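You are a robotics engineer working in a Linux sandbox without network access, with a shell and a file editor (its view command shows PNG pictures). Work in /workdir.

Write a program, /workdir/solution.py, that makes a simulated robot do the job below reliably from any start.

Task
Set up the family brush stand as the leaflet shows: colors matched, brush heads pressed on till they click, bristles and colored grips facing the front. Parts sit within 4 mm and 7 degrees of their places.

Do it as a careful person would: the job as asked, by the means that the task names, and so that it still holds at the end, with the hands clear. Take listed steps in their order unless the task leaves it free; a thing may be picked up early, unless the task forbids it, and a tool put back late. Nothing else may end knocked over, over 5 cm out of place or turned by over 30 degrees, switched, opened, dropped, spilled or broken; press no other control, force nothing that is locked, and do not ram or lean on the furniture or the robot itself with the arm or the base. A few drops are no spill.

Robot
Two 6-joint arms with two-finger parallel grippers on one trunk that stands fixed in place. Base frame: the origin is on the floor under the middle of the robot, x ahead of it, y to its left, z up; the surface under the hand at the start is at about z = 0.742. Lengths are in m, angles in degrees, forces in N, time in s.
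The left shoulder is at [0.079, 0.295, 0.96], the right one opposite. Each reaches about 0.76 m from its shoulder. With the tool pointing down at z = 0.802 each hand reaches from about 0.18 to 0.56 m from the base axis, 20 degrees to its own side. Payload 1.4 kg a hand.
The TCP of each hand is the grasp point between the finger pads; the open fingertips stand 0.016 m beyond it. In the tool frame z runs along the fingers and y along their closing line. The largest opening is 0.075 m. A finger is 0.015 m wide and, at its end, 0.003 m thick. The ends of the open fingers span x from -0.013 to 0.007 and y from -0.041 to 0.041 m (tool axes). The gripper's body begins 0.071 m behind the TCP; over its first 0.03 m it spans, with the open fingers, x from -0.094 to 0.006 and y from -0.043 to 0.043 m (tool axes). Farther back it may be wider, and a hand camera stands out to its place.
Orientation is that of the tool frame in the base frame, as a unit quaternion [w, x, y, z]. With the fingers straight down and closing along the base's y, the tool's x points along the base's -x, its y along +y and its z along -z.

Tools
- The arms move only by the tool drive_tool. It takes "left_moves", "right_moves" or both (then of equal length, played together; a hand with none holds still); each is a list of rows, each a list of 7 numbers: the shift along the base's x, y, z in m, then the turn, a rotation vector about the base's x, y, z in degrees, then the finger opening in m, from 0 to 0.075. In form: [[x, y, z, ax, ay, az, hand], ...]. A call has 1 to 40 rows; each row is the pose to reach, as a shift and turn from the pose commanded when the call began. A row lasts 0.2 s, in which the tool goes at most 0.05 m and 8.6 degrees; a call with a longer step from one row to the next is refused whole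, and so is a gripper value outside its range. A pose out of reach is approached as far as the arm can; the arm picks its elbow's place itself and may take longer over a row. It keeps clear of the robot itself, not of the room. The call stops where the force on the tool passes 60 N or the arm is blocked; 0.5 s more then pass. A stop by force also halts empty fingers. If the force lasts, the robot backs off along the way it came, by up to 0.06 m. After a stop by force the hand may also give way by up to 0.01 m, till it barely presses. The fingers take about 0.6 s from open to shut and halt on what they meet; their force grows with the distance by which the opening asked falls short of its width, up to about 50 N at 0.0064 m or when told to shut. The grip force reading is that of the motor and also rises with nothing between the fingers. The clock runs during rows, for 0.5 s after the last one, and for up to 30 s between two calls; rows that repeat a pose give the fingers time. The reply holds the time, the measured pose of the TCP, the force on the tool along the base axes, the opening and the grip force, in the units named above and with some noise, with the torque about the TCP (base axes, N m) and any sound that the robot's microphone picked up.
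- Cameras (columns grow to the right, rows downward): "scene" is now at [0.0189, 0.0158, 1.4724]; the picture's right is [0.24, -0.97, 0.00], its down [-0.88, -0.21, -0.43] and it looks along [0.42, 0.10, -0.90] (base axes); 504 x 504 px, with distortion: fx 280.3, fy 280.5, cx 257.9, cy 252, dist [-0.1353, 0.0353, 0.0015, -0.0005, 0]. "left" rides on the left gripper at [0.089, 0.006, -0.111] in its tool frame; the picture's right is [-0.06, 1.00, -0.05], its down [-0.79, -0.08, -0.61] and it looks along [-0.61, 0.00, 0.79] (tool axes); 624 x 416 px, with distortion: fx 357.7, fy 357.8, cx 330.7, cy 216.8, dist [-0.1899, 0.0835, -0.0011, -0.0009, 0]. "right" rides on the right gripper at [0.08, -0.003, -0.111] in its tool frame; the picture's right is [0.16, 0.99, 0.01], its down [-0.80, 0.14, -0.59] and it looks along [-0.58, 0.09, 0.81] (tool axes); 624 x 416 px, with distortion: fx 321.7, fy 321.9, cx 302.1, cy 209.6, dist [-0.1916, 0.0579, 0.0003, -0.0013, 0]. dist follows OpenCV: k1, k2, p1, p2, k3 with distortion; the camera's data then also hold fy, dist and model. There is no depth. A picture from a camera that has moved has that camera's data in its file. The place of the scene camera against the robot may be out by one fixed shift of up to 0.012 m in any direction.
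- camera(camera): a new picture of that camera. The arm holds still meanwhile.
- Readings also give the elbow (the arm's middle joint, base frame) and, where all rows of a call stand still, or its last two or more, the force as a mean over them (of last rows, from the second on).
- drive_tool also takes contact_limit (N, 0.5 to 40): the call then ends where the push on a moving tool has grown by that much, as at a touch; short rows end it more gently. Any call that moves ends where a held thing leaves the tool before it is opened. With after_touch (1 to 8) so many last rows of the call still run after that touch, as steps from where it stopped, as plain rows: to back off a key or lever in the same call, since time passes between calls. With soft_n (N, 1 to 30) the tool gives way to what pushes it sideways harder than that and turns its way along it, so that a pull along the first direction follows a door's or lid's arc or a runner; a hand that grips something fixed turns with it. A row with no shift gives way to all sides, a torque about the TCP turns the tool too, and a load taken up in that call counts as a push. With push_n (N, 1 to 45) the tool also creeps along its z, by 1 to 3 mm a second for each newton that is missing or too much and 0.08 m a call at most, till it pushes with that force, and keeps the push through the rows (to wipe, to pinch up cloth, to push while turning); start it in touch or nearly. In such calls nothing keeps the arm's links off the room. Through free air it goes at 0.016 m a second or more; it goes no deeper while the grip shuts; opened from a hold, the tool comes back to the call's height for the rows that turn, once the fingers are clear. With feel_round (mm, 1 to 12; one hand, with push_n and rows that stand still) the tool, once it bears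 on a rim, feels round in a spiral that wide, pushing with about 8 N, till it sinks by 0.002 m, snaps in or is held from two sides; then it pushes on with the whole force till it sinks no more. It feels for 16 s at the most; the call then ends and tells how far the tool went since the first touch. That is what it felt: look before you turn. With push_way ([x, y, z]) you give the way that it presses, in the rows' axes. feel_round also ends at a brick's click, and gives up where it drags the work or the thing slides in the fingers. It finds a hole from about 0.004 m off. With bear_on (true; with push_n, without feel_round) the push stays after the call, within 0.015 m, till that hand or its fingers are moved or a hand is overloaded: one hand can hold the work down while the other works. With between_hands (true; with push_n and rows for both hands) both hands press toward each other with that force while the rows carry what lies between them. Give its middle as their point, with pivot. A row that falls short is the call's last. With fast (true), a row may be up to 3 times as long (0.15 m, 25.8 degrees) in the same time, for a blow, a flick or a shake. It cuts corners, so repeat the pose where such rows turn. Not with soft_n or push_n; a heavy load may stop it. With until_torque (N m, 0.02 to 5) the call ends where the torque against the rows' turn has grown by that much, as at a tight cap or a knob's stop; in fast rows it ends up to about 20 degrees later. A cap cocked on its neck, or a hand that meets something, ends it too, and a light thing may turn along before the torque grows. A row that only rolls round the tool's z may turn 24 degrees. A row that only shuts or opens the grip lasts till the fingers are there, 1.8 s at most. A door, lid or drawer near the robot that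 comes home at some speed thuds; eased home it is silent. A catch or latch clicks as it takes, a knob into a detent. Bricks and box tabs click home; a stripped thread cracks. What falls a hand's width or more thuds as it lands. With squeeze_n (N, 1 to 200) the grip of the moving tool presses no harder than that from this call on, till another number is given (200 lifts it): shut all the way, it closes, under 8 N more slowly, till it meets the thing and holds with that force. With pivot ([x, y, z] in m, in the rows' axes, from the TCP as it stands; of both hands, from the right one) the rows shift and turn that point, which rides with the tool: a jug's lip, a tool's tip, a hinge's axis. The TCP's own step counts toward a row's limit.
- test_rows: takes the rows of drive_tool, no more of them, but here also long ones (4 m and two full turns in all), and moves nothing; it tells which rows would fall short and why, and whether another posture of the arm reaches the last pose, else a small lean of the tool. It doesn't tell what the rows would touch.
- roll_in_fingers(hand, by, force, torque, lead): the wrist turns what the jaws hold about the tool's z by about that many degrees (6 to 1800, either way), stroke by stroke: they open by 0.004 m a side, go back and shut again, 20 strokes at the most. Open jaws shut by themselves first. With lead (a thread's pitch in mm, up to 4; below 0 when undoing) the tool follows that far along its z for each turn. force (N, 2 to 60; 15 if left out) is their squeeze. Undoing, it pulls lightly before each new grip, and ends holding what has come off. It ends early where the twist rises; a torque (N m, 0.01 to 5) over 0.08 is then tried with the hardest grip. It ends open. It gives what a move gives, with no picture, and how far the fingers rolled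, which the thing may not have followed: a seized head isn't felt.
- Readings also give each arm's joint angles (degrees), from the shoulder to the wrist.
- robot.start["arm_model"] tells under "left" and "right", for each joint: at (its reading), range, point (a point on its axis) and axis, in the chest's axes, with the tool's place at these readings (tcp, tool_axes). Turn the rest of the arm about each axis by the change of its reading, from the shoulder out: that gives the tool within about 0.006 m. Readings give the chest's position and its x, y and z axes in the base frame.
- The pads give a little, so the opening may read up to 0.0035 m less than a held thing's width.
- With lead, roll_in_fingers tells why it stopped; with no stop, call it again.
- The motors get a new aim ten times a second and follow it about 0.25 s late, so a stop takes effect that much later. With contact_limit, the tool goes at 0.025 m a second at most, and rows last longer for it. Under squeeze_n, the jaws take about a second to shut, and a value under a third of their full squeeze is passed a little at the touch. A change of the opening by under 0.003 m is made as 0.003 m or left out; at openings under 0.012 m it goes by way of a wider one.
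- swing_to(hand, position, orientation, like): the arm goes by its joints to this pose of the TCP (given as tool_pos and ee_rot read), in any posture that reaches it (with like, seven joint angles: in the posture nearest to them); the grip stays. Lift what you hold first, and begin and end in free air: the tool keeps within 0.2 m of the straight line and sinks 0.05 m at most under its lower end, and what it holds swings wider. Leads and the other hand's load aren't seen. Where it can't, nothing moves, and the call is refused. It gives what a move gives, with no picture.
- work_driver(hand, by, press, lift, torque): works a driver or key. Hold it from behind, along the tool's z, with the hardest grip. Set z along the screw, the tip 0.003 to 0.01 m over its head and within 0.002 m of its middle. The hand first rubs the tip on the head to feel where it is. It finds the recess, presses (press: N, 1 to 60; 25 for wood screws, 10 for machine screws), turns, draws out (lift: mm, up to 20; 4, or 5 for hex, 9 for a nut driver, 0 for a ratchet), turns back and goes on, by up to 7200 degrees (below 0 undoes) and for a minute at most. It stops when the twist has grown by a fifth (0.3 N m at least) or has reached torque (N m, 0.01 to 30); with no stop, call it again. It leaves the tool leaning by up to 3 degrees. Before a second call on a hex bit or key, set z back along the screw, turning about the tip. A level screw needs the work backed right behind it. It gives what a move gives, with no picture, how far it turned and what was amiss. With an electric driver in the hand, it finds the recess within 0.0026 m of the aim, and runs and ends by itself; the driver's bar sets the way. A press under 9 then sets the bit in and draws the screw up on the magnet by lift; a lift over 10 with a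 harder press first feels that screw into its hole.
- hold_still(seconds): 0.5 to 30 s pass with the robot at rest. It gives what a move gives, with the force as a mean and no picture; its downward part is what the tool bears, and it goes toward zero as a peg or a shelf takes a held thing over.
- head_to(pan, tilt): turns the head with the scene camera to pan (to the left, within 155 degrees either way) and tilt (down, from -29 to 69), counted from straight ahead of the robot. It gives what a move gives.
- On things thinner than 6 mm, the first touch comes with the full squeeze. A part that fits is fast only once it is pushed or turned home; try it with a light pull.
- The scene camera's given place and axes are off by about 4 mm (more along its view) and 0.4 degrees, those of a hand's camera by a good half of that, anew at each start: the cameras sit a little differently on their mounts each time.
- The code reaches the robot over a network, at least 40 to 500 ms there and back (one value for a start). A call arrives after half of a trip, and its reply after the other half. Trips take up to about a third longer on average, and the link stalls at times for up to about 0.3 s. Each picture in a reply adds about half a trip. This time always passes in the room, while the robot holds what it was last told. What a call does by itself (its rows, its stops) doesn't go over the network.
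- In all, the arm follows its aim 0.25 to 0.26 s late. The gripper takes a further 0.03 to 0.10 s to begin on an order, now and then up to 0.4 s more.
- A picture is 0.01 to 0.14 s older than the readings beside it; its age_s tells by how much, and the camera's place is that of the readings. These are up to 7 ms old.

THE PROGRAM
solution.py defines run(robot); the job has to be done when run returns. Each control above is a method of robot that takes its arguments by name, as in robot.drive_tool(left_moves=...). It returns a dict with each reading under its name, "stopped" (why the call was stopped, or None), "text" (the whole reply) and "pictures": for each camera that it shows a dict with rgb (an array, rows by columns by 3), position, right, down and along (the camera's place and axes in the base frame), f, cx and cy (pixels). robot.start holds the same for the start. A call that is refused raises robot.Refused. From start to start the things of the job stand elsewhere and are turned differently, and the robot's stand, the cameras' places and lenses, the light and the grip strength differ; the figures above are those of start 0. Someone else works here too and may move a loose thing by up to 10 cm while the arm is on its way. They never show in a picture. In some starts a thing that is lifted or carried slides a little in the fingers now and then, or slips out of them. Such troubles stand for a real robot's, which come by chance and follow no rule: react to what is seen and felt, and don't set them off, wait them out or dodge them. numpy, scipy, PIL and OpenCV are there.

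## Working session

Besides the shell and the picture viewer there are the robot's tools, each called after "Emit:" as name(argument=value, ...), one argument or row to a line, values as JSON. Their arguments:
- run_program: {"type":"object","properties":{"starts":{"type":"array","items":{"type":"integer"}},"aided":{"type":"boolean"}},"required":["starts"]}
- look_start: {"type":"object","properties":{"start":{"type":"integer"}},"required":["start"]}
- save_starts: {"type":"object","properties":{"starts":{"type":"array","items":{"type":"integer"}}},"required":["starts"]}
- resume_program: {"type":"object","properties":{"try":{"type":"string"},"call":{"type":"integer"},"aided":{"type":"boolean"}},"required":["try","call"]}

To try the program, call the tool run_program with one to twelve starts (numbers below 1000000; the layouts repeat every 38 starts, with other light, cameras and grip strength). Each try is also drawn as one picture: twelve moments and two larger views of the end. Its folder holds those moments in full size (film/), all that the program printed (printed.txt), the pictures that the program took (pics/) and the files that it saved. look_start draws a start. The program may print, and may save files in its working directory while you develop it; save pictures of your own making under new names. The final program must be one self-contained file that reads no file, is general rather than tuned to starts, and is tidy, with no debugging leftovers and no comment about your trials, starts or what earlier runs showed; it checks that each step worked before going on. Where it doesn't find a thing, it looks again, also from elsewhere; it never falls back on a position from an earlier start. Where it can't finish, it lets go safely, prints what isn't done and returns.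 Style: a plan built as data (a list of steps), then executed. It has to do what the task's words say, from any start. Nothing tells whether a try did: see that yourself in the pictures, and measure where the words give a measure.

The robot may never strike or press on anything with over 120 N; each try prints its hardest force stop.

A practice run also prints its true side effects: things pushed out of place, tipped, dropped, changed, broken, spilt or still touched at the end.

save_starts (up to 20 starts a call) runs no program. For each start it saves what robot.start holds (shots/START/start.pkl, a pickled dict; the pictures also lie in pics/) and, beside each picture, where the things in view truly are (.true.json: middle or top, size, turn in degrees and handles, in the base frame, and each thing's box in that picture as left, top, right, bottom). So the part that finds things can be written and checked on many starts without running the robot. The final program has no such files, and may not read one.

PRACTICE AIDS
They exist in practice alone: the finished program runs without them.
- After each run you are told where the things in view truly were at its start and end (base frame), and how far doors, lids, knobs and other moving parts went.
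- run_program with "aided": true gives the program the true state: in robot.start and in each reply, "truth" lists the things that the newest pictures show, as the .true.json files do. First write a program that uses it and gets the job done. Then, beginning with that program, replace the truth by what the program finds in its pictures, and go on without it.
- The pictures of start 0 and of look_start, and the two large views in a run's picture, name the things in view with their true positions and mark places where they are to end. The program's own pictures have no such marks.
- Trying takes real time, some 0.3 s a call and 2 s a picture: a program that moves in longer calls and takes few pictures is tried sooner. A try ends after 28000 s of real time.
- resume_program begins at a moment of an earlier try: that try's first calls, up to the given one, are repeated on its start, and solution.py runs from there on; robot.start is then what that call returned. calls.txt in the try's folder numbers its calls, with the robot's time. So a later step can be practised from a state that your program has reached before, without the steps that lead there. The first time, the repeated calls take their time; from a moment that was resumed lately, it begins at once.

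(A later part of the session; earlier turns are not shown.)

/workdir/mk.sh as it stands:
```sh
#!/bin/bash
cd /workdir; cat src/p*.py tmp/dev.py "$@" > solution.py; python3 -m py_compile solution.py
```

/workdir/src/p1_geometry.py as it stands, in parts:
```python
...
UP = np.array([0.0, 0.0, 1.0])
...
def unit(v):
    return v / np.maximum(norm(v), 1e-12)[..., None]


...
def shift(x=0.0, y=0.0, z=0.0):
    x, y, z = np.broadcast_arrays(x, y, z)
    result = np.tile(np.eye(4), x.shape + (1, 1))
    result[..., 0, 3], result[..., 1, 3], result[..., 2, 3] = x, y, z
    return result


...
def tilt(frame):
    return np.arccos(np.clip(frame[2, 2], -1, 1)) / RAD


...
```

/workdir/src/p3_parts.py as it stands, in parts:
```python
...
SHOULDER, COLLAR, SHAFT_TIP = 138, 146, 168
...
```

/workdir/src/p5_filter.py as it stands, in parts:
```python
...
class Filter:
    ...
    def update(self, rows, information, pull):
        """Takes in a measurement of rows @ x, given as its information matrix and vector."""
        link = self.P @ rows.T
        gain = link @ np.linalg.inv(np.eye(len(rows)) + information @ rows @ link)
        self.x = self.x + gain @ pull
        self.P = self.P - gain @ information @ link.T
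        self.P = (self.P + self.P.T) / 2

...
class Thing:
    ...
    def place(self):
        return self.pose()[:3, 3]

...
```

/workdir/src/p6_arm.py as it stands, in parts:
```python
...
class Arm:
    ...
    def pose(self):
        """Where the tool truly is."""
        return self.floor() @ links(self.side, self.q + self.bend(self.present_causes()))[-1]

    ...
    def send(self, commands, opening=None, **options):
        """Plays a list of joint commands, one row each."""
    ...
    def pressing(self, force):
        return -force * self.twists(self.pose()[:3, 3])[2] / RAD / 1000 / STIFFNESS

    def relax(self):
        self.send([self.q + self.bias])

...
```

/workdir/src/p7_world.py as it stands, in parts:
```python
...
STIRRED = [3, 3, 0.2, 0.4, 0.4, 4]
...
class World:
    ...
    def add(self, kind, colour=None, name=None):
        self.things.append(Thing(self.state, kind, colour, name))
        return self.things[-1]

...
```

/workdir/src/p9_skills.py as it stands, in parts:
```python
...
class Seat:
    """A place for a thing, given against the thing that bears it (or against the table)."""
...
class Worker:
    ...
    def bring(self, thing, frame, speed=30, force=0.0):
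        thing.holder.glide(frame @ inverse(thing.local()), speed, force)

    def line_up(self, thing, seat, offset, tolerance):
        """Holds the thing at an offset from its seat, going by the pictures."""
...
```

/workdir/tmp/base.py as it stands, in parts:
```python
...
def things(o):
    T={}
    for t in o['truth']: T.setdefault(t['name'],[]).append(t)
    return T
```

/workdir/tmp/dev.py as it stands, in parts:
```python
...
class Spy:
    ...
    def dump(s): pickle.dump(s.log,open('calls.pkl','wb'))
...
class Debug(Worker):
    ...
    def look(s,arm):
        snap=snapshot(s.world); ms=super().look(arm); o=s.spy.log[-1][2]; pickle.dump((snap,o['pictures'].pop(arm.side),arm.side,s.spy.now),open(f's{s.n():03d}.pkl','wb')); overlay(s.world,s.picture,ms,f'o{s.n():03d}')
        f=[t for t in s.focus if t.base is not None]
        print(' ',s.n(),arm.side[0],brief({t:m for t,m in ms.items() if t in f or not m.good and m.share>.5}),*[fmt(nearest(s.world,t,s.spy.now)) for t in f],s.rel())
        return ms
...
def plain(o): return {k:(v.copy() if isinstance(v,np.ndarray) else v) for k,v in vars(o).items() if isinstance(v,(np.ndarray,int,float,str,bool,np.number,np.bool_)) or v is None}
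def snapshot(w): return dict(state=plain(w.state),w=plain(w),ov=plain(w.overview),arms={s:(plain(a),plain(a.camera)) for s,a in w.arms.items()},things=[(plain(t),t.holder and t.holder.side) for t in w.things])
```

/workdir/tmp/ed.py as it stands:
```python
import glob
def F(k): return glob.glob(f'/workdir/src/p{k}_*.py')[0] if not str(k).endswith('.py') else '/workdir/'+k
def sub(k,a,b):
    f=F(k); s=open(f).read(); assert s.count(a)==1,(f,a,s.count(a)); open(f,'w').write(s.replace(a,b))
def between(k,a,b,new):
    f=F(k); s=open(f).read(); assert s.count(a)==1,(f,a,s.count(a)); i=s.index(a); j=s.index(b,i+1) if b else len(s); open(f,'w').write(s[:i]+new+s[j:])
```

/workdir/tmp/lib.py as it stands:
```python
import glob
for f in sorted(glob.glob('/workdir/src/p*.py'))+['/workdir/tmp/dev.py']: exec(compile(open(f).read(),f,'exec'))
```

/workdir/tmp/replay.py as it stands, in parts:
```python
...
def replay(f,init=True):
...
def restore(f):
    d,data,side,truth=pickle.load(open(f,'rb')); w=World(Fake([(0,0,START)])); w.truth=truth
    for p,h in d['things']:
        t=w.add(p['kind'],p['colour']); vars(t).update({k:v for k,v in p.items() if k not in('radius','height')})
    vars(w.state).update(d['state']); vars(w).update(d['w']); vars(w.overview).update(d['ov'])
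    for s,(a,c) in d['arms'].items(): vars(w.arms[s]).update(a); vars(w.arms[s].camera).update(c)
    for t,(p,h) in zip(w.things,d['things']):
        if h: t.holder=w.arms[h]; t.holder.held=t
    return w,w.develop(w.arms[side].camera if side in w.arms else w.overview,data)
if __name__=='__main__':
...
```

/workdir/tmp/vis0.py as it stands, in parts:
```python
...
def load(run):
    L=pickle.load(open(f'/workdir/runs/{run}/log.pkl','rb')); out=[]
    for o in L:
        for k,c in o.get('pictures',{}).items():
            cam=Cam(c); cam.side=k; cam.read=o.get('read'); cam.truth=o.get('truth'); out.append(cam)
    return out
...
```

View /workdir/tmp/b.png

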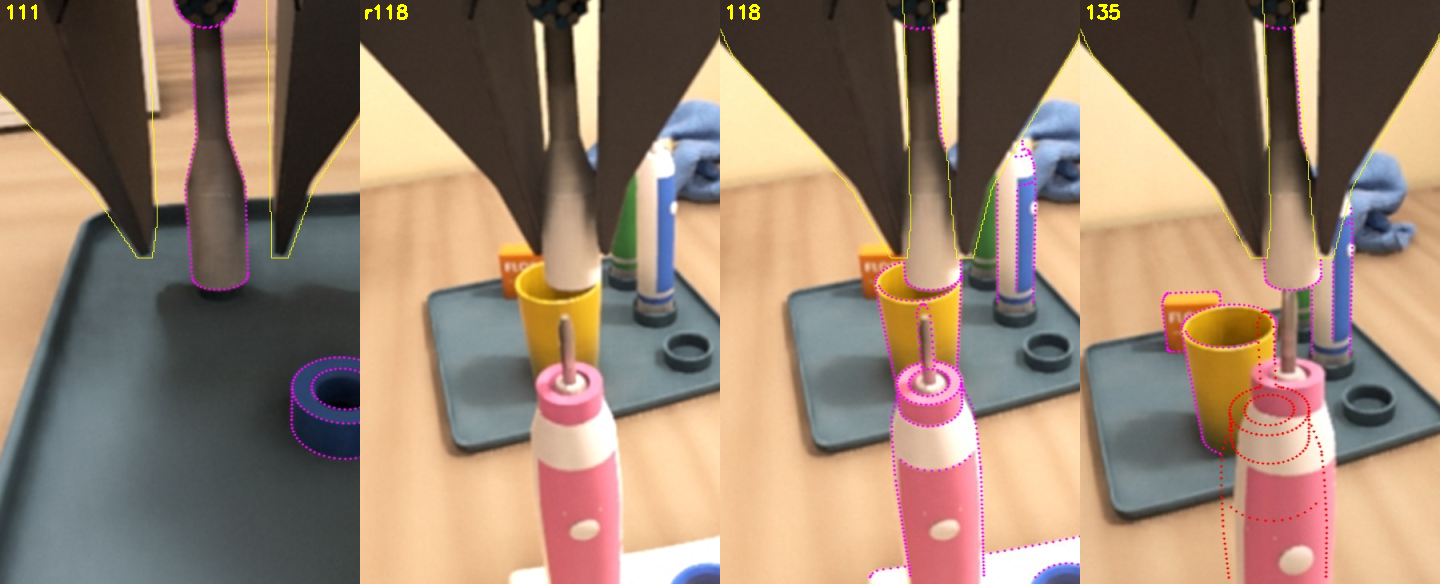

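View /workdir/tmp/a.png

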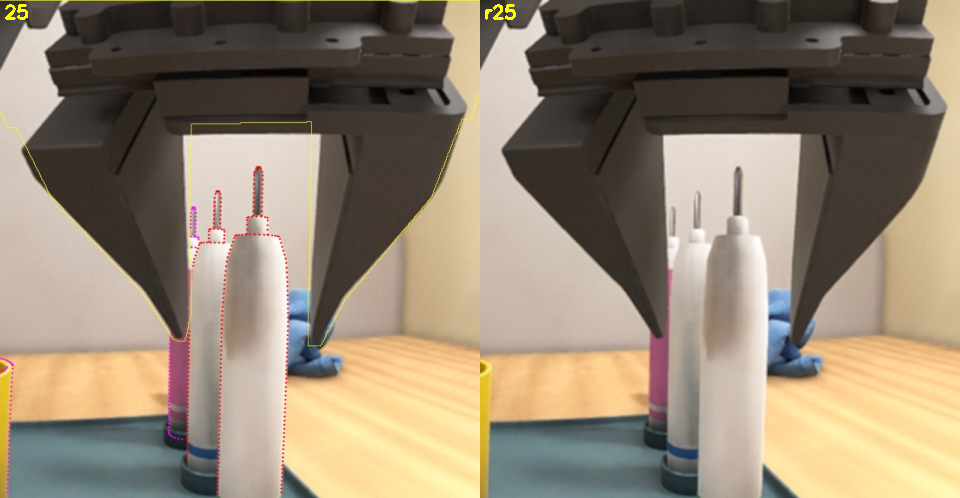

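```bash
cd /workdir; sed -n '116,119p' runs/015_start9/calls.txt; python3 - <<'E'
import sys; sys.path.insert(0,'tmp')
from ed import *
open('tmp/dev.py','a').write('''
def load_into(w,d):
    for p,h in d['things']:
        t=w.add(p['kind'],p['colour']); vars(t).update({k:v for k,v in p.items() if k not in('radius','height')})
    vars(w.state).update(d['state']); vars(w).update(d['w']); vars(w.overview).update(d['ov'])
    for s,(a,c) in d['arms'].items(): vars(w.arms[s]).update(a); vars(w.arms[s].camera).update(c)
    for t,(p,h) in zip(w.things,d['things']):
        if h in w.arms: t.holder=w.arms[h]; t.holder.held=t
        elif h is not None: t.holder=w.things[h]
''')
sub('tmp/dev.py',"t.holder and t.holder.side)","t.holder and (t.holder.side if isinstance(t.holder,Arm) else w.things.index(t.holder)))")
between('tmp/replay.py',"    for p,h in d['things']:","    return w,w.develop","    load_into(w,d)\n")
E
cat > tmp/e9.py <<'E'
def run(robot):
    k=Debug(robot); w=k.world; load_into(w,pickle.load(open('/workdir/runs/015_start9/s118.pkl','rb'))[0]); k.parked={k.arms['left']}
    STIRRED[:]=[0]*6; a=k.arms['right']; t=a.held; h=[x for x in w.things if x.name=='pink handle'][0]; seat=k.seat=Seat(h,shift(0,0,COLLAR),22); k.focus=[t,h]
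    for b in h.solids:
        if isinstance(b,Border): b.least=0.12
    try:
        k.look(a); v=unit((h.place()-a.camera.pose()[:3,3])*[1,1,0]); side=np.cross(UP,v)
        for off in (3.3*side,2.3*side,1.5*side,0*side):
            print('offset',off); k.bring(t,pose(off+25*UP)@seat.pose()); k.line_up(t,seat,off+25*UP,0.5); k.bring(t,pose(off+17*UP)@seat.pose(),12); k.look(a)
            if off.any(): k.bring(t,shift(z=9)@t.pose(),12)
        k.bring(t,seat.pose(),15,force=1); k.look(a)
        for F in (5,10,15,20,25,30,38):
            a.send([a.q+a.bias+a.pressing(F)]*4); print('F',F,a.reply[a.side+'_force'],a.gap); txt=a.reply['text']; k.look(a)
            if a.sounds: print(txt); break
            if tilt(t.pose())>5: break
        a.relax(); k.look(a)
    finally: k.spy.dump()
E
./mk.sh tmp/e9.py
```

```text
116 211.5 s camera
117 217.1 s drive_tool
118 217.4 s camera
119 219.7 s drive_tool
```

Emit:
resume_program(
  try="015_start9",
  call=118,
  aided=true,
)

```text
start 9: the program crashed; ended at 218 s after 0 calls; force stops 0; side effects: tb head is still touched; picture: runs/016_start9/film.png
truly, at the start (base frame, m): family brush stand middle [0.478, 0.051, 0.77], turned -9.0 degrees; pink toothbrush handle middle [0.505, 0.259, 0.837], turned 162.0 degrees; pink ring middle [0.457, -0.344, 0.753], turned 143.0 degrees; blue toothbrush handle middle [0.505, 0.319, 0.837], turned 41.0 degrees; blue ring middle [0.431, -0.169, 0.757], turned 94.0 degrees; green toothbrush handle middle [0.505, 0.379, 0.837], turned -46.0 degrees; green ring middle [0.364, -0.26, 0.757], turned -159.0 degrees; floss box middle [0.418, 0.39, 0.776], turned -110.0 degrees; gray drip saucer middle [0.339, -0.213, 0.761], turned -173.0 degrees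; yellow rinsing cup middle [0.415, 0.27, 0.793], turned 70.0 degrees; brush head middle [0.483, -0.155, 0.794], turned -96.0 degrees; brush head middle [0.477, -0.215, 0.794], turned -96.0 degrees; brush head middle [0.471, -0.276, 0.794], turned -45.0 degrees; handle tray middle [0.44, 0.319, 0.757], turned -90.0 degrees; brush head tray middle [0.414, -0.208, 0.761], turned -96.0 degrees
truly, at the end (base frame, m): family brush stand middle [0.478, 0.051, 0.77], turned -9.0 degrees; pink toothbrush handle middle [0.367, 0.069, 0.857], turned -9.0 degrees; pink ring middle [0.367, 0.069, 0.915], turned -162.0 degrees; blue toothbrush handle middle [0.505, 0.319, 0.837], turned 41.0 degrees; blue ring middle [0.431, -0.169, 0.757], turned 94.0 degrees; green toothbrush handle middle [0.505, 0.379, 0.837], turned -46.0 degrees; green ring middle [0.364, -0.26, 0.757], turned -159.0 degrees; floss box middle [0.418, 0.39, 0.776], turned -110.0 degrees; gray drip saucer middle [0.339, -0.213, 0.761], turned -173.0 degrees; yellow rinsing cup middle [0.415, 0.27, 0.793], turned 70.0 degrees; brush head middle [0.37, 0.067, 0.991], turned -11.0 degrees; brush head middle [0.477, -0.214, 0.794], turned -96.0 degrees; brush head middle [0.471, -0.275, 0.794], turned -45.0 degrees; handle tray middle [0.44, 0.319, 0.757], turned -90.0 degrees; brush head tray middle [0.413, -0.208, 0.761], turned -96.0 degrees; toothbrush leaflet middle [0.784, 0.054, 0.882], turned -91.0 degrees
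Traceback (most recent call last):
  File "solution.py", line 1550, in run
    k=Debug(robot); w=k.world; load_into(w,pickle.load(open('/workdir/runs/015_start9/s118.pkl','rb'))[0]); k.parked={k.arms['left']}
  File "solution.py", line 1517, in __init__
    sys.stdout=open('out.txt','w',buffering=1); s.spy=Spy(robot); s.focus=[]; super().__init__(s.spy)
                                                                              ~~~~~~~~~~~~~~~~^^^^^^^
  File "solution.py", line 1376, in __init__
    self.world = World(robot)
                 ~~~~~^^^^^^^
  File "solution.py", line 969, in __init__
    self.arms = {side: Arm(robot, self.state, side) for side in SIDES}
                       ~~~^^^^^^^^^^^^^^^^^^^^^^^^^
  File "solution.py", line 797, in __init__
    self.camera = Camera(state, side, robot.start['pictures'][side], self)
                                      ~~~~~~~~~~~~~~~~~~~~~~~^^^^^^
KeyError: 'left'
```

```bash
cd /workdir; cut -c1-230 runs/016*/out.txt | sed 's/stand([^)]*) //'
```

```text
(no output)
```

```bash
cd /workdir && ls src tmp && wc -l src/*.py && cat mk.sh && cat src/p1_geometry.py src/p2_shapes.py
```

```text
src:
p1_geometry.py
p2_shapes.py
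p3_parts.py
p4_pictures.py
p5_filter.py
p6_arm.py
p7_world.py
p8_planning.py
p9_skills.py

tmp:
a.png
b.png
base.py
c.png
crop.py
det.py
dev.py
e1.py
e2.py
e3.py
e4.py
e5.py
e6.py
e7.py
e8.py
e9.py
ed.py
f1.txt
f2.2.txt
f2.txt
feas.py
fing.py
fit_cup.png
fit_floss.png
fit_handle.png
fit_head.png
fit_ring.png
fit_saucer.png
fit_tray.png
fitshape.py
kin0.py
lib.py
mont.py
mont0.png
mont1.png
mont2.png
ov.py
plot.py
poses.pkl
poses2.pkl
replay.py
resid.py
shapes0.py
stand.pkl
t1.py
t10.py
t11.py
t12.py
t13.py
t14.py
t15.py
t2.py
t3.py
t4.py
t5.py
t6.py
t7.py
t8.py
t9.py
truth.py
vis0.py
vis1.py
z1.py
z2.py
z3.py
  192 src/p1_geometry.py
  125 src/p2_shapes.py
   65 src/p3_parts.py
  185 src/p4_pictures.py
  200 src/p5_filter.py
  185 src/p6_arm.py
  226 src/p7_world.py
  172 src/p8_planning.py
  112 src/p9_skills.py
 1462 total
#!/bin/bash
cd /workdir; cat src/p*.py tmp/dev.py "$@" > solution.py; python3 -m py_compile solution.py
"""Sets up the family brush stand as the leaflet shows.

Lengths are in mm and angles in degrees; poses are 4 x 4 matrices in the robot's base frame.
A Kalman filter fits the outlines of the parts to the pictures. It keeps track of the parts
and calibrates the arms and cameras on the way. The job itself is the list PLAN at the end.
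"""
import cv2
import numpy as np

RAD = np.pi / 180
UP = np.array([0.0, 0.0, 1.0])
RANDOM = np.random.default_rng(0)


class Trouble(Exception):
    """A step did not go as intended."""


# ---------------------------------------------------------------- poses

def norm(v):
    return np.linalg.norm(v, axis=-1)


def unit(v):
    return v / np.maximum(norm(v), 1e-12)[..., None]


def wrap(angle, period=360):
    return (angle + period / 2) % period - period / 2


def heading(v):
    return np.arctan2(v[..., 1], v[..., 0]) / RAD


def skew(v):
    return np.array([[0, -v[2], v[1]], [v[2], 0, -v[0]], [-v[1], v[0], 0]])


def rotation(vector):
    return cv2.Rodrigues(np.asarray(vector, float) * RAD)[0]


def rotation_vector(matrix):
    return cv2.Rodrigues(np.ascontiguousarray(matrix[:3, :3]))[0].ravel() / RAD


def pose(place=(0, 0, 0), axes=np.eye(3)):
    result = np.eye(4)
    result[:3, :3], result[:3, 3] = axes, place
    return result


def shift(x=0.0, y=0.0, z=0.0):
    x, y, z = np.broadcast_arrays(x, y, z)
    result = np.tile(np.eye(4), x.shape + (1, 1))
    result[..., 0, 3], result[..., 1, 3], result[..., 2, 3] = x, y, z
    return result


def turn(axis, angle):
    """The turn about axis 0, 1 or 2, for one angle or an array of them."""
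    angle = np.asarray(angle, float) * RAD
    i, j = (axis + 1) % 3, (axis + 2) % 3
    result = np.tile(np.eye(4), angle.shape + (1, 1))
    result[..., i, i] = result[..., j, j] = np.cos(angle)
    result[..., j, i], result[..., i, j] = np.sin(angle), -np.sin(angle)
    return result


def inverse(frame):
    return np.linalg.inv(frame)


def carry(frame, points):
    return np.asarray(points) @ np.swapaxes(frame[..., :3, :3], -1, -2) + (
        frame[:3, 3] if frame.ndim == 2 else frame[..., None, :3, 3])


def nudge(frame, twist):
    """Shifts a frame by twist[:3] and turns it about its own origin by twist[3:]."""
    return pose(frame[:3, 3] + twist[:3], rotation(twist[3:]) @ frame[:3, :3])


def difference(goal, frame):
    """The twist that nudges frame to goal."""
    return np.r_[goal[:3, 3] - frame[:3, 3], rotation_vector(goal[:3, :3] @ frame[:3, :3].T)]


def lever(arm):
    """Maps the twist of a point to that of another point of the same body."""
    result = np.eye(6)
    result[:3, 3:] = -skew(arm) * RAD
    return result


def both(axes):
    return np.kron(np.eye(2), axes[:3, :3])


def tilt(frame):
    return np.arccos(np.clip(frame[2, 2], -1, 1)) / RAD


def yaw(frame):
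    return np.arctan2(frame[1, 0] - frame[0, 1], frame[0, 0] + frame[1, 1]) / RAD


def from_quaternion(q):
    w, v = q[0] / norm(q), np.array(q[1:]) / norm(q)
    return np.eye(3) + 2 * w * skew(v) + 2 * skew(v) @ skew(v)


def to_quaternion(frame):
    v = rotation_vector(frame)
    return [float(x) for x in (np.cos(norm(v) * RAD / 2), *np.sin(norm(v) * RAD / 2) * unit(v))]


def grid(*axes):
    return [a.ravel() for a in np.meshgrid(*[np.asarray(a, float) for a in axes], indexing='ij')]


# ---------------------------------------------------------------- kinematics

SIDES = {'left': 1, 'right': -1}
LOWEST = np.array([-148, -88, 22, -88, 2, -118.0])
HIGHEST = np.array([173, 118, 175, 88, 178, 118.0])
FINGERS_DOWN = turn(1, 180)
WRIST_TO_TCP = shift(44, 0, 166.3)
JOINT_AXES = (2, 1, 1, 1, 0, 2)
LINK_MASSES = np.array([0, 1.4, 1.0, 0.45, 0.4, 0.75])


def shoulder(side):
    return np.array([60, 300.0 * SIDES[side], 960])


def links(side, q):
    """The frames of the six joints and of the tool, for one set of joint angles or many."""
    s, q = SIDES[side], np.moveaxis(np.asarray(q, float), -1, 0)
    frames = [pose(shoulder(side)) @ turn(2, -s * q[0])]
    for step in (shift(20) @ turn(1, q[1]), shift(z=264) @ turn(1, q[2] - 90),
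                 shift(245, 0, 60) @ turn(1, q[3] - 90), shift(z=-74) @ turn(0, s * (q[4] - 90)),
                 turn(2, s * q[5]), FINGERS_DOWN @ WRIST_TO_TCP):
        frames.append(frames[-1] @ step)
    return frames


def joint_twists(side, frames, point):
    """How a point moves and turns for each degree of each joint (6 x 6)."""
    s = SIDES[side]
    axes = np.array([f[:3, k] * sign for f, k, sign in zip(frames, JOINT_AXES, (-s, 1, 1, 1, s, s))])
    origins = np.array([f[:3, 3] for f in frames[:6]])
    return np.c_[np.cross(axes, point - origins) * RAD, axes].T


def gravity_torques(side, frames):
    s, torques = SIDES[side], []
    middles = [(a[..., :3, 3] + b[..., :3, 3]) / 2 for a, b in zip(frames, frames[1:])]
    for k, (frame, axis, sign) in enumerate(zip(frames, JOINT_AXES, (-s, 1, 1, 1, s, s))):
        moment = sum(mass * (middle - frame[..., :3, 3]) for mass, middle in zip(LINK_MASSES[k:], middles[k:]))
        torques.append(-9.81e-3 * sign * np.cross(frame[..., :3, axis], moment)[..., 2])
    return np.stack(torques, -1)


def joint_angles(side, tool):
    """Inverse kinematics, for one pose or many. Out of reach, the elbow comes out as straight."""
    s, wrist = SIDES[side], tool @ inverse(WRIST_TO_TCP)
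    way = wrist[..., :3, 3] - shoulder(side)
    azimuth = heading(way)
    m = turn(2, -azimuth) @ wrist @ FINGERS_DOWN
    pitch = np.arctan2(m[..., 0, 2], m[..., 2, 2])
    out = norm(way[..., :2]) + 74 * np.sin(pitch) - 20
    up = way[..., 2] + 74 * np.cos(pitch)
    upper, fore = 264, np.hypot(245, 60)
    bend = np.arccos(np.clip((out ** 2 + up ** 2 - upper ** 2 - fore ** 2) / (2 * upper * fore), -1, 1))
    q1 = (np.arctan2(out, up) - np.arctan2(fore * np.sin(bend), upper + fore * np.cos(bend))) / RAD
    q2 = (bend + np.arctan2(60, 245)) / RAD
    return np.stack([-s * azimuth, q1, q2, pitch / RAD + 180 - q1 - q2,
                     90 + s * np.arcsin(np.clip(-m[..., 1, 2], -1, 1)) / RAD,
                     s * np.arctan2(m[..., 1, 0], m[..., 1, 1]) / RAD], -1)


def joint_margin(q):
    return np.minimum(q - LOWEST, HIGHEST - q).min(-1)


def aim(azimuth, pitch):
    """The tool's axes with its fingers closing level, leaning forward by pitch."""
    return turn(2, azimuth) @ turn(1, -np.asarray(pitch)) @ FINGERS_DOWN


# ---------------------------------------------------------------- shapes

class Solid:
    """A closed profile of (radius, height) points, swept round a point or a rectangle (core).

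    creases are the corners of the profile that show as lines; hidden ones never show.
    """
    CELL = 0.25

    def __init__(self, profile, colour=None, core=(0, 0), at=np.eye(4), creases=(), hidden=()):
        self.profile, self.core = np.array(profile, float), np.array(core, float)
        self.colour, self.at, self.creases, self.hidden = colour, at, creases, hidden
        self.low = np.r_[-self.core - self.profile[:, 0].max(), self.profile[:, 1].min()]
        self.high = np.r_[-self.low[:2], self.profile[:, 1].max()]
        cells = (self.profile - [0, self.low[2]]) / self.CELL + [0, 1]
        self.section = np.zeros(cells.max(0).astype(int)[::-1] + 3, np.uint8)
        cv2.fillPoly(self.section, [np.round(cells * 16).astype(np.int32)], 1, shift=4)
        self.normals = unit((np.roll(self.profile, -1, 0) - self.profile)[:, ::-1] * [1, -1])

    def around(self, radius, step):
        """Points on the core, and the outward directions from them, all the way round."""
        count = int(np.clip(2 * np.pi * radius / step, 12, 200))
        angles = (np.arange(count) + 0.5) * 2 * np.pi / count
        ways = [np.c_[np.cos(angles), np.sin(angles)]]
        feet = [np.sign(ways[0]) * self.core]
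        for axis in np.nonzero(self.core)[0]:
            count = int(np.clip(2 * self.core[axis] / step, 2, 80))
            for sign in (1, -1):
                way = np.tile(np.eye(2)[1 - axis] * sign, (count, 1))
                along = np.outer((np.arange(count) + 0.5) / count * 2 - 1, np.eye(2)[axis])
                feet.append((way + along) * self.core)
                ways.append(way)
        return np.vstack(feet), np.vstack(ways)

    def contour(self, eye, step):
        """Rows of point, tangent, outward normal and is-silhouette, as seen from eye."""
        eye, rows = carry(inverse(self.at), eye), []
        for i, (radius, height) in enumerate(self.profile):
            before, after = self.normals[i - 1], self.normals[i]
            if i not in self.hidden and radius > 0:
                feet, ways = self.around(radius, step)
                ones = np.ones(len(feet))
                points = np.c_[feet + radius * ways, height * ones]
                faces = [np.c_[ways * n[0], n[1] * ones] for n in (before, after)]
                seen = [(n * (eye - points)).sum(1) > 0 for n in faces]
                edge = (seen[0] != seen[1]) & (before[0] * after[1] > before[1] * after[0])
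                keep = edge | (seen[0] & seen[1] & (i in self.creases))
                rows.append(np.c_[points, -ways[:, 1], ways[:, 0], 0 * ones, unit(faces[0] + faces[1]), edge][keep])
            if after[0] > 0.2 and not {i, i + 1} <= set(self.hidden):
                rows += self.flanks(i, eye, step)
        rows = np.vstack(rows)
        axes = self.at[:3, :3].T
        return np.c_[carry(self.at, rows[:, :3]), rows[:, 3:6] @ axes, rows[:, 6:9] @ axes, rows[:, 9]]

    def flanks(self, i, eye, step):
        """The silhouette along one side of the profile."""
        start, span = self.profile[i], self.profile[(i + 1) % len(self.profile)] - self.profile[i]
        outward, upward = self.normals[i]
        count, rows = int(norm(span) / step + 0.6), []
        for corner in ((1, 1), (1, -1), (-1, 1), (-1, -1)) if self.core.any() else ((0, 0),):
            foot = self.core * corner
            cosine = (start[0] - (eye[2] - start[1]) * upward / outward) / norm(eye[:2] - foot)
            for sign in (1, -1) if abs(cosine) < 1 and count else ():
                angle = heading(eye[:2] - foot) * RAD + sign * np.arccos(cosine)
                way = np.array([np.cos(angle), np.sin(angle)])
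                if (way * corner >= 0).all():
                    along = start + np.outer((np.arange(count) + 0.5) / count, span)
                    rest = np.r_[unit(np.r_[span[0] * way, span[1]]), outward * way, upward, 1]
                    rows.append(np.c_[foot + np.outer(along[:, 0], way), along[:, 1], np.tile(rest, (count, 1))])
        return rows

    def distance(self, points):
        """How far the points are from the solid's envelope; below zero inside."""
        points = carry(inverse(self.at), points)
        beyond = np.abs(points[..., :2]) - self.core
        aside = norm(np.maximum(beyond, 0)) + np.minimum(beyond.max(-1), 0) - self.profile[:, 0].max()
        above = np.maximum(points[..., 2] - self.high[2], self.low[2] - points[..., 2])
        return np.hypot(np.maximum(aside, 0), np.maximum(above, 0)) + np.minimum(np.maximum(aside, above), 0)

    def hides(self, points, eye):
        """Which of the points this solid hides from eye."""
        back = inverse(self.at)
        points, eye = carry(back, points), carry(back, eye)
        ways = eye - points + 1e-9
        a, b = (self.low - points) / ways, (self.high - points) / ways
        enter, leave = np.maximum(np.minimum(a, b).max(1), 0), np.minimum(np.maximum(a, b).min(1), 1)
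        result = leave > enter
        if result.any():
            along = enter[result, None] + (leave - enter)[result, None] * np.linspace(0.01, 0.99, 40)
            probes = points[result, None] + ways[result, None] * along[..., None]
            radii = norm(np.maximum(np.abs(probes[..., :2]) - self.core, 0)) / self.CELL
            heights = (probes[..., 2] - self.low[2]) / self.CELL + 1
            result[result] = self.section[np.round(heights).astype(int), np.minimum(
                np.round(radii).astype(int), self.section.shape[1] - 1)].any(1)
        return result


class Border:
    """A line on a thing, with its colour on the inner side. It shows where the surface faces the eye."""

    def __init__(self, points, outward, colour, faces=None):
        points = np.array(points, float)
        self.lengths = np.r_[0, np.cumsum(norm(np.diff(points, axis=0)))]
        self.rows = np.c_[points, unit(np.gradient(points, self.lengths, axis=0)), outward + 0 * points,
                          np.ones(len(points)), (outward if faces is None else faces) + 0 * points]
        self.colour, self.least = colour, -1 if faces is None else 0.45

    def contour(self, eye, step):
        count = int(self.lengths[-1] / step) + 1
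        along = (np.arange(count) + 0.5) / count * self.lengths[-1]
        rows = np.array([np.interp(along, self.lengths, column) for column in self.rows.T]).T
        return rows[(unit((eye - rows[:, :3]) * [1, 1, 0.5]) * rows[:, 10:]).sum(1) > self.least, :10]


def on_round(angles, radii, heights):
    """Points on a round thing, at angles that are counted from its front."""
    angles, radii, heights = np.broadcast_arrays(np.multiply(angles, RAD), radii, heights)
    return np.stack([radii * np.sin(angles), -radii * np.cos(angles), heights], -1)


def rod(*side, **more):
    """A full solid from the (radius, height) points up its side."""
    return Solid([(0, side[0][1]), *side, (0, side[-1][1])], **more)
```

```bash
cd /workdir && cat src/p3_parts.py src/p4_pictures.py
```

```text
# ---------------------------------------------------------------- the parts

COLOURS = ('pink', 'blue', 'green')
DECK = 24
SOCKETS = dict(zip(COLOURS, (-112, -60, -8)))
SLOT, CIRCLE = 40, 104
TRAY_FLOOR = 4
HANDLE_SIDE = [(14.1, 0), (14.1, 103), (13.3, 120), (12.6, 128), (9.5, 138)]
SHOULDER, COLLAR, SHAFT_TIP = 138, 146, 168
GRIP_ANGLE, GRIP_HEIGHTS, BAND = 61, [38, 48, 58, 68, 78, 88, 112], 21.5
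ROUND = np.arange(0, 360, 4)
SYMMETRY = {'stand': 360, 'leaflet': 360, 'tray': 180, 'floss': 180, 'head': 360, 'handle': 360}
HOLDER = Solid([(13, -2), (17.6, -2), (17.6, 13), (13, 13)])
BRUSH = shift(z=67) @ turn(0, 90)


def shape(kind, colour):
    """The solids of a thing. Its origin is the middle of its foot, and its front faces -y."""
    if kind == 'stand':
        return [Solid([(14.6, 0), (18.1, 0), (18.1, 18), (16.6, 18), (14.6, 15)], c, at=shift(x, 0, DECK),
                      creases=(0, 1), hidden=(3, 4)) for c, x in SOCKETS.items()] + [
            rod((0.4, 0), (0.4, 10.6), colour='grey', core=(12.05, 25.1), at=shift(SLOT, 0, DECK)),
            Solid([(28.6, 0), (32, 0), (32, 2), (28.6, 2)], at=shift(CIRCLE, 0, DECK)),
            rod((0.1, 0), (4.6, 1.9), (6.5, 6.4), (6.5, 19), (5, 22.5), (1.5, DECK), colour='white',
                core=(138.5, 38.5))]
    if kind == 'tray':
        return [Solid([(0, 0), (11, 0), (11, 7.3), (8.4, 7.3), (8.4, TRAY_FLOOR), (0, TRAY_FLOOR)], 'teal',
                      core=(89, 99))]
    if kind == 'leaflet':
        return [rod((0.5, -3), (0.5, 0), colour='white', core=(209.5, 148), at=turn(0, 63) @ shift(y=148.5))]
    if kind == 'handle':
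        arc = np.linspace(-GRIP_ANGLE, GRIP_ANGLE, 15)
        return [rod(*HANDLE_SIDE, colour='white+' + colour, creases=(5,)),
                rod((4.4, SHOULDER), (4.4, COLLAR), hidden=(1,)),
                rod((1.8, COLLAR), (1.8, 165.5), (0.75, SHAFT_TIP), hidden=(1,)),
                Border(on_round(arc, 13.4, 118), UP, colour, on_round(arc, 1, 0))] + [
            Border(on_round(side * GRIP_ANGLE, [14.1, 14.1, 13.5], [32, 103, 116]),
                   on_round(side * (GRIP_ANGLE + 90), 1, 0), colour, on_round(side * GRIP_ANGLE, 1, 0))
            for side in (-1, 1)]
    if kind == 'head':
        return [rod((7, 0), (7, 24), (3.65, 36), (3, 67), colour='white'),
                rod((5, -2.7), (6.5, -0.7), (6.5, 3.2), colour='white', at=BRUSH),
                rod((6, 3.2), (6, 10), at=BRUSH, hidden=(1,))]
    if kind == 'ring':
        return [Solid([(4.8, 0), (9, 0), (9, 8.2), (5.6, 8.2)], colour, creases=(2, 3), hidden=(0,))]
    if kind == 'saucer':
        return [Solid([(0, 0), (27.6, 0), (28.1, 14), (26.3, 14), (24, 3), (0, 3)], 'grey', creases=(2, 3))]
    if kind == 'cup':
        return [Solid([(0, 0), (22, 0), (27.8, 79.3), (25.5, 79.3), (20, 3), (0, 3)], 'yellow')]
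    return [rod((0.3, 0), (2.7, 2.4), (2.7, 43.6), (0.3, 46), colour='orange', core=(6.3, 19.3))]


# One finger in the tool frame, for a shut gripper: rows of z, back x and thickness. Its front is flat.
FINGER = np.array([(15, -4.2, 2.8), (-11.6, -28.3, 7.6), (-49, -62, 22), (-69, -70, 23)])
FINGER_FRONT = 6.9


def finger_edges(gap):
    """The edges of both fingers that the hand's camera sees against the background."""
    outer = [(FINGER_FRONT, 2.83, 15), (FINGER_FRONT, 7.62, -11.6), (7.6, 17.4, -37.6)]
    inner = [(-4.2, -0.3, 15), (-28.3, 0.6, -11.6)]
    tip = [(FINGER_FRONT, 0.5, 15), (FINGER_FRONT, 2.2, 15)]
    return [Border((np.array(points) + [0, gap / 2, 0]) * [1, side, 1], np.multiply(outward, [1, side, 1]), 'dark')
            for points, outward in ((outer, (0, 1, 0)), (inner, (0, -1, 0)), (tip, UP)) for side in (1, -1)]

# ---------------------------------------------------------------- pictures

# Hue, its leeway and the least saturation of each colour.
HUES = {'pink': (346, 22, 0.22), 'blue': (222, 22, 0.33), 'green': (110, 36, 0.3), 'yellow': (46, 14, 0.5),
        'orange': (27, 14, 0.55), 'teal': (170, 65, 0.05)}


def ramp(value, edge, width):
    return np.clip((value - edge) / width + 0.5, 0, 1)


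def sample(image, pixels):
    flat = np.nan_to_num(pixels).astype(np.float32).reshape(-1, 2)
    padded = np.resize(flat, (len(flat) // 1000 + 1, 1000, 2))
    values = cv2.remap(image, padded, None, cv2.INTER_LINEAR)
    return values.reshape(padded.shape[0] * 1000, -1)[:len(flat)].reshape(pixels.shape[:-1] + image.shape[2:])


class Picture:
    """One picture, with its lens and the maps that the outlines are matched against."""

    def __init__(self, data, camera):
        self.camera, self.rgb = camera, np.asarray(data['rgb'], np.float32)
        self.focal, self.centre = np.array([data['f'], data['fy']]), np.array([data['cx'], data['cy']])
        self.distortion = np.array(data['dist'], float)
        self.size = np.array(self.rgb.shape[1::-1])
        u, _, v = np.linalg.svd(np.array([data['right'], data['down'], data['along']]).T)
        self.given = pose(np.array(data['position']) * 1000, u @ v)
        self.smooth = cv2.GaussianBlur(self.rgb, (0, 0), 0.6)
        self.linear = cv2.GaussianBlur((self.rgb / 255) ** 2.2, (0, 0), 0.6)
        self.blocked = np.zeros(self.rgb.shape[:2], np.float32)
        self.hsv = hue, saturation, value = np.moveaxis(cv2.cvtColor(self.smooth / 255, cv2.COLOR_RGB2HSV), 2, 0)
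        wooden = (hue > 10) & (hue < 68) & (value > 0.5) & (saturation > 0.22) & (saturation < 0.62)
        self.wood = np.percentile(np.append(saturation[wooden], 0.4), 65)
        self.maps = {}

    def project(self, points):
        """Pixels of points that are given in the camera's frame."""
        depth = np.maximum(points[..., 2], 1)
        x, y = np.clip(points[..., 0] / depth, -1.6, 1.6), np.clip(points[..., 1] / depth, -1.6, 1.6)
        k1, k2, p1, p2, k3 = self.distortion
        r = x * x + y * y
        gain = np.maximum(1 + r * (k1 + r * (k2 + r * k3)), 0.7)
        return np.stack([x * gain + 2 * p1 * x * y + p2 * (r + 2 * x * x),
                         y * gain + 2 * p2 * x * y + p1 * (r + 2 * y * y)], -1) * self.focal + self.centre

    def rays(self, pixels):
        rays = np.ones(np.shape(pixels)[:-1] + (3,))
        rays[..., :2] = 0
        for _ in range(15):
            rays[..., :2] += (pixels - self.project(rays)) / self.focal
        return rays

    def shows(self, pixels):
        return ((pixels > 4) & (pixels < self.size - 5)).all(-1) & (sample(self.blocked, pixels) < 0.5)

    def paint(self, colour, blur=0):
        """How much each pixel looks like the colour, from 0 to 1."""
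        if (colour, blur) not in self.maps:
            self.maps[colour, blur] = cv2.GaussianBlur(self.paint(colour), (0, 0), blur) if blur else (
                self.classify(colour) * (1 - self.blocked)).astype(np.float32)
        return self.maps[colour, blur]

    def classify(self, colour):
        if '+' in colour:
            return np.maximum(*map(self.paint, colour.split('+')))
        hue, saturation, value = self.hsv
        if colour == 'dark':
            return ramp(-value, -0.45, 0.2)
        if colour == 'white':
            return ramp(-saturation, 0.08 - self.wood, 0.12) * ramp(value, 0.5, 0.2) * (1 - self.paint('teal'))
        if colour == 'grey':
            return ramp(-saturation, -0.22, 0.1) * ramp(-value, -0.75, 0.2) * (1 - self.paint('teal'))
        middle, leeway, least = HUES[colour]
        if colour in ('yellow', 'orange'):
            least = max(least, self.wood + 0.08)
        return (ramp(-np.abs(wrap(hue - middle)), -leeway, leeway / 2) * ramp(saturation, least, 0.1)
                * ramp(value, 0.12, 0.08) * (ramp(-value, -0.75, 0.1) if colour == 'teal' else 1))

    def grain(self, blur):
        """Direction and clearness of the edges, as cosine and sine of twice their angle."""
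        if ('grain', blur) not in self.maps:
            if blur:
                result = cv2.GaussianBlur(self.grain(0), (0, 0), blur) * (1 + blur / 3)
            else:
                gx, gy = (cv2.Sobel(self.smooth, -1, *order) / 8 for order in ((1, 0), (0, 1)))
                xx, xy, yy = (gx * gx).sum(2), (gx * gy).sum(2), (gy * gy).sum(2)
                result = np.dstack([xx - yy, 2 * xy]) * ((1 - self.blocked) / (xx + yy + 120))[..., None]
            self.maps['grain', blur] = result
        return self.maps['grain', blur]

    def across(self, image, pixels, normals, offsets):
        """Contrast along short lines that cross an outline."""
        lines = pixels[:, None] + offsets[:, None] * normals[:, None]
        sideways = normals[:, None, ::-1] * [1, -1]
        values = sum(sample(image, lines + k * sideways) for k in (-1, 0, 1)) / 3
        return norm(values[:, 3:] - values[:, :-3]) / 1.5

    def edges(self, pixels, normals, reach):
        """How far along its normal the nearest clear edge lies from each pixel, and whether there is one."""
        rows, offsets = np.arange(len(pixels)), np.arange(-reach - 1.25, reach + 1.26, 0.5)
        contrast, middles = self.across(self.smooth, pixels, normals, offsets), offsets[1:-4] + 0.75
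        inner = contrast[:, 1:-1]
        peaks = (inner >= contrast[:, :-2]) & (inner > contrast[:, 2:]) & (inner > 3.5)
        best = (peaks * np.sqrt(inner) * np.exp(-0.8 * (middles / reach) ** 2)).argmax(1)
        found = middles[best]
        fine = self.across(self.linear, pixels + found[:, None] * normals, normals, np.arange(-2.25, 2.3, 0.5))
        k = fine[:, 1:-1].argmax(1) + 1
        a, b, c = fine[rows, k - 1], fine[rows, k], fine[rows, k + 1]
        found = found + (k - 3) * 0.5 + np.clip(0.25 * (a - c) / np.minimum(a - 2 * b + c, -1e-9), -0.4, 0.4)
        return found, peaks[rows, best] & self.shows(pixels + found[:, None] * normals)


class Outline:
    """The points of a thing's outline that a picture should show."""

    def __init__(self, picture, solids, view, screens=(), spacing=3.0, cropped=True):
        """view is the thing's pose in the camera's frame; screens are (solid, pose in that frame)."""
        self.picture, eye = picture, inverse(view)[:3, 3]
        step = max(spacing * norm(eye) / picture.focal[0], 0.6)
        parts = [solid.contour(eye, step) for solid in solids]
        rows = np.vstack(parts)
        colours = np.concatenate([[solid.colour or ''] * len(part) for solid, part in zip(solids, parts)])
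        lifted = rows[:, :3] + 0.5 * rows[:, 6:9] + unit(eye - rows[:, :3])
        lifted[:, 2] = np.maximum(lifted[:, 2], np.minimum(rows[:, 2], 30) + 0.5 * (rows[:, 8] < -0.1))
        keep = np.ones(len(rows), bool)
        for solid in solids:
            if isinstance(solid, Solid):
                keep[keep] = ~solid.hides(lifted[keep], eye)
        self.whole = max(keep.sum(), 1)
        if cropped:
            keep &= picture.shows(picture.project(carry(view, rows[:, :3])))
        for solid, frame in screens:
            back = inverse(frame)
            keep[keep] = ~solid.hides(carry(back @ view, lifted[keep]), back[:3, 3])
        self.rows, self.colours = rows[keep], np.where(rows[:, 9] > 0, colours, '')[keep]

    def __len__(self):
        return len(self.rows)

    def lay(self, view):
        """Pixels, outward normals there, and how each point moves along its normal with a twist of view."""
        points, project = carry(view, self.rows[:, :3]), self.picture.project
        pixels = project(points)
        slopes = np.stack([project(points + 0.01 * axis) - pixels for axis in np.eye(3)], -1) / 0.01
        along, outward = (np.einsum('nij,nj->ni', slopes, self.rows[:, k:k + 3] @ view[:3, :3].T) for k in (3, 6))
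        normals = unit(along[:, ::-1] * [1, -1])
        normals *= np.where((normals * outward).sum(1) < 0, -1, 1)[:, None]
        pulls = np.einsum('ni,nij->nj', normals, slopes)
        return pixels, normals, np.c_[pulls, np.cross(points - view[:3, 3], pulls) * RAD]

    def scores(self, view, twists, blur, most=110):
        """How well edges and colours agree with the outline after each of the twists of view."""
        picture, few = self.picture, slice(None, None, len(self) // most + 1)
        normals, colours = self.lay(view)[1][few], self.colours[few]
        arms = self.rows[few, :3] @ view[:3, :3].T
        turned = np.cross(twists[:, None, 3:] * RAD, arms)
        pixels = picture.project(view[:3, 3] + twists[:, None, :3] + arms + turned
                                 + np.cross(twists[:, None, 3:] * RAD, turned) / 2)
        doubled = np.c_[normals[:, 0] ** 2 - normals[:, 1] ** 2, 2 * normals[:, 0] * normals[:, 1]]
        total = (sample(picture.grain(blur), pixels) * doubled).sum((1, 2)) / len(arms)
        tints = set(colours) - {''}
        for colour in tints:
            chosen, paint = colours == colour, picture.paint(colour, blur)
            inward = normals[chosen] * (1.2 + 0.8 * blur)
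            inside, outside = sample(paint, pixels[:, chosen] - inward), sample(paint, pixels[:, chosen] + inward)
            total += (inside - 0.7 * outside).sum(1) / max(chosen.sum(), 8) / len(tints)
        return total

    def search(self, view, covariance):
        """The twist of view that matches best among those that the covariance makes likely."""
        values, vectors = np.linalg.eigh(covariance)
        root = vectors * np.sqrt(np.maximum(values, 0))
        spread = np.sqrt(((self.lay(view)[2] @ root) ** 2).sum(1).mean())
        parents, width = np.zeros((1, 6)), 1.3
        while spread * width > 0.9:
            count = int(np.clip(250 * spread * width, 300, 2500))
            tries = parents[RANDOM.integers(len(parents), size=count)] + width * RANDOM.normal(size=(count, 6))
            tries = np.vstack([parents, tries])
            blur = max(k for k in (0, 1, 2, 4) if k <= spread * width / 4)
            merit = self.scores(view, tries @ root.T, blur) - 0.004 * (tries ** 2).sum(1)
            parents, width = tries[np.argsort(-merit)[:8]], width * 0.5
        return root @ parents[0]
```

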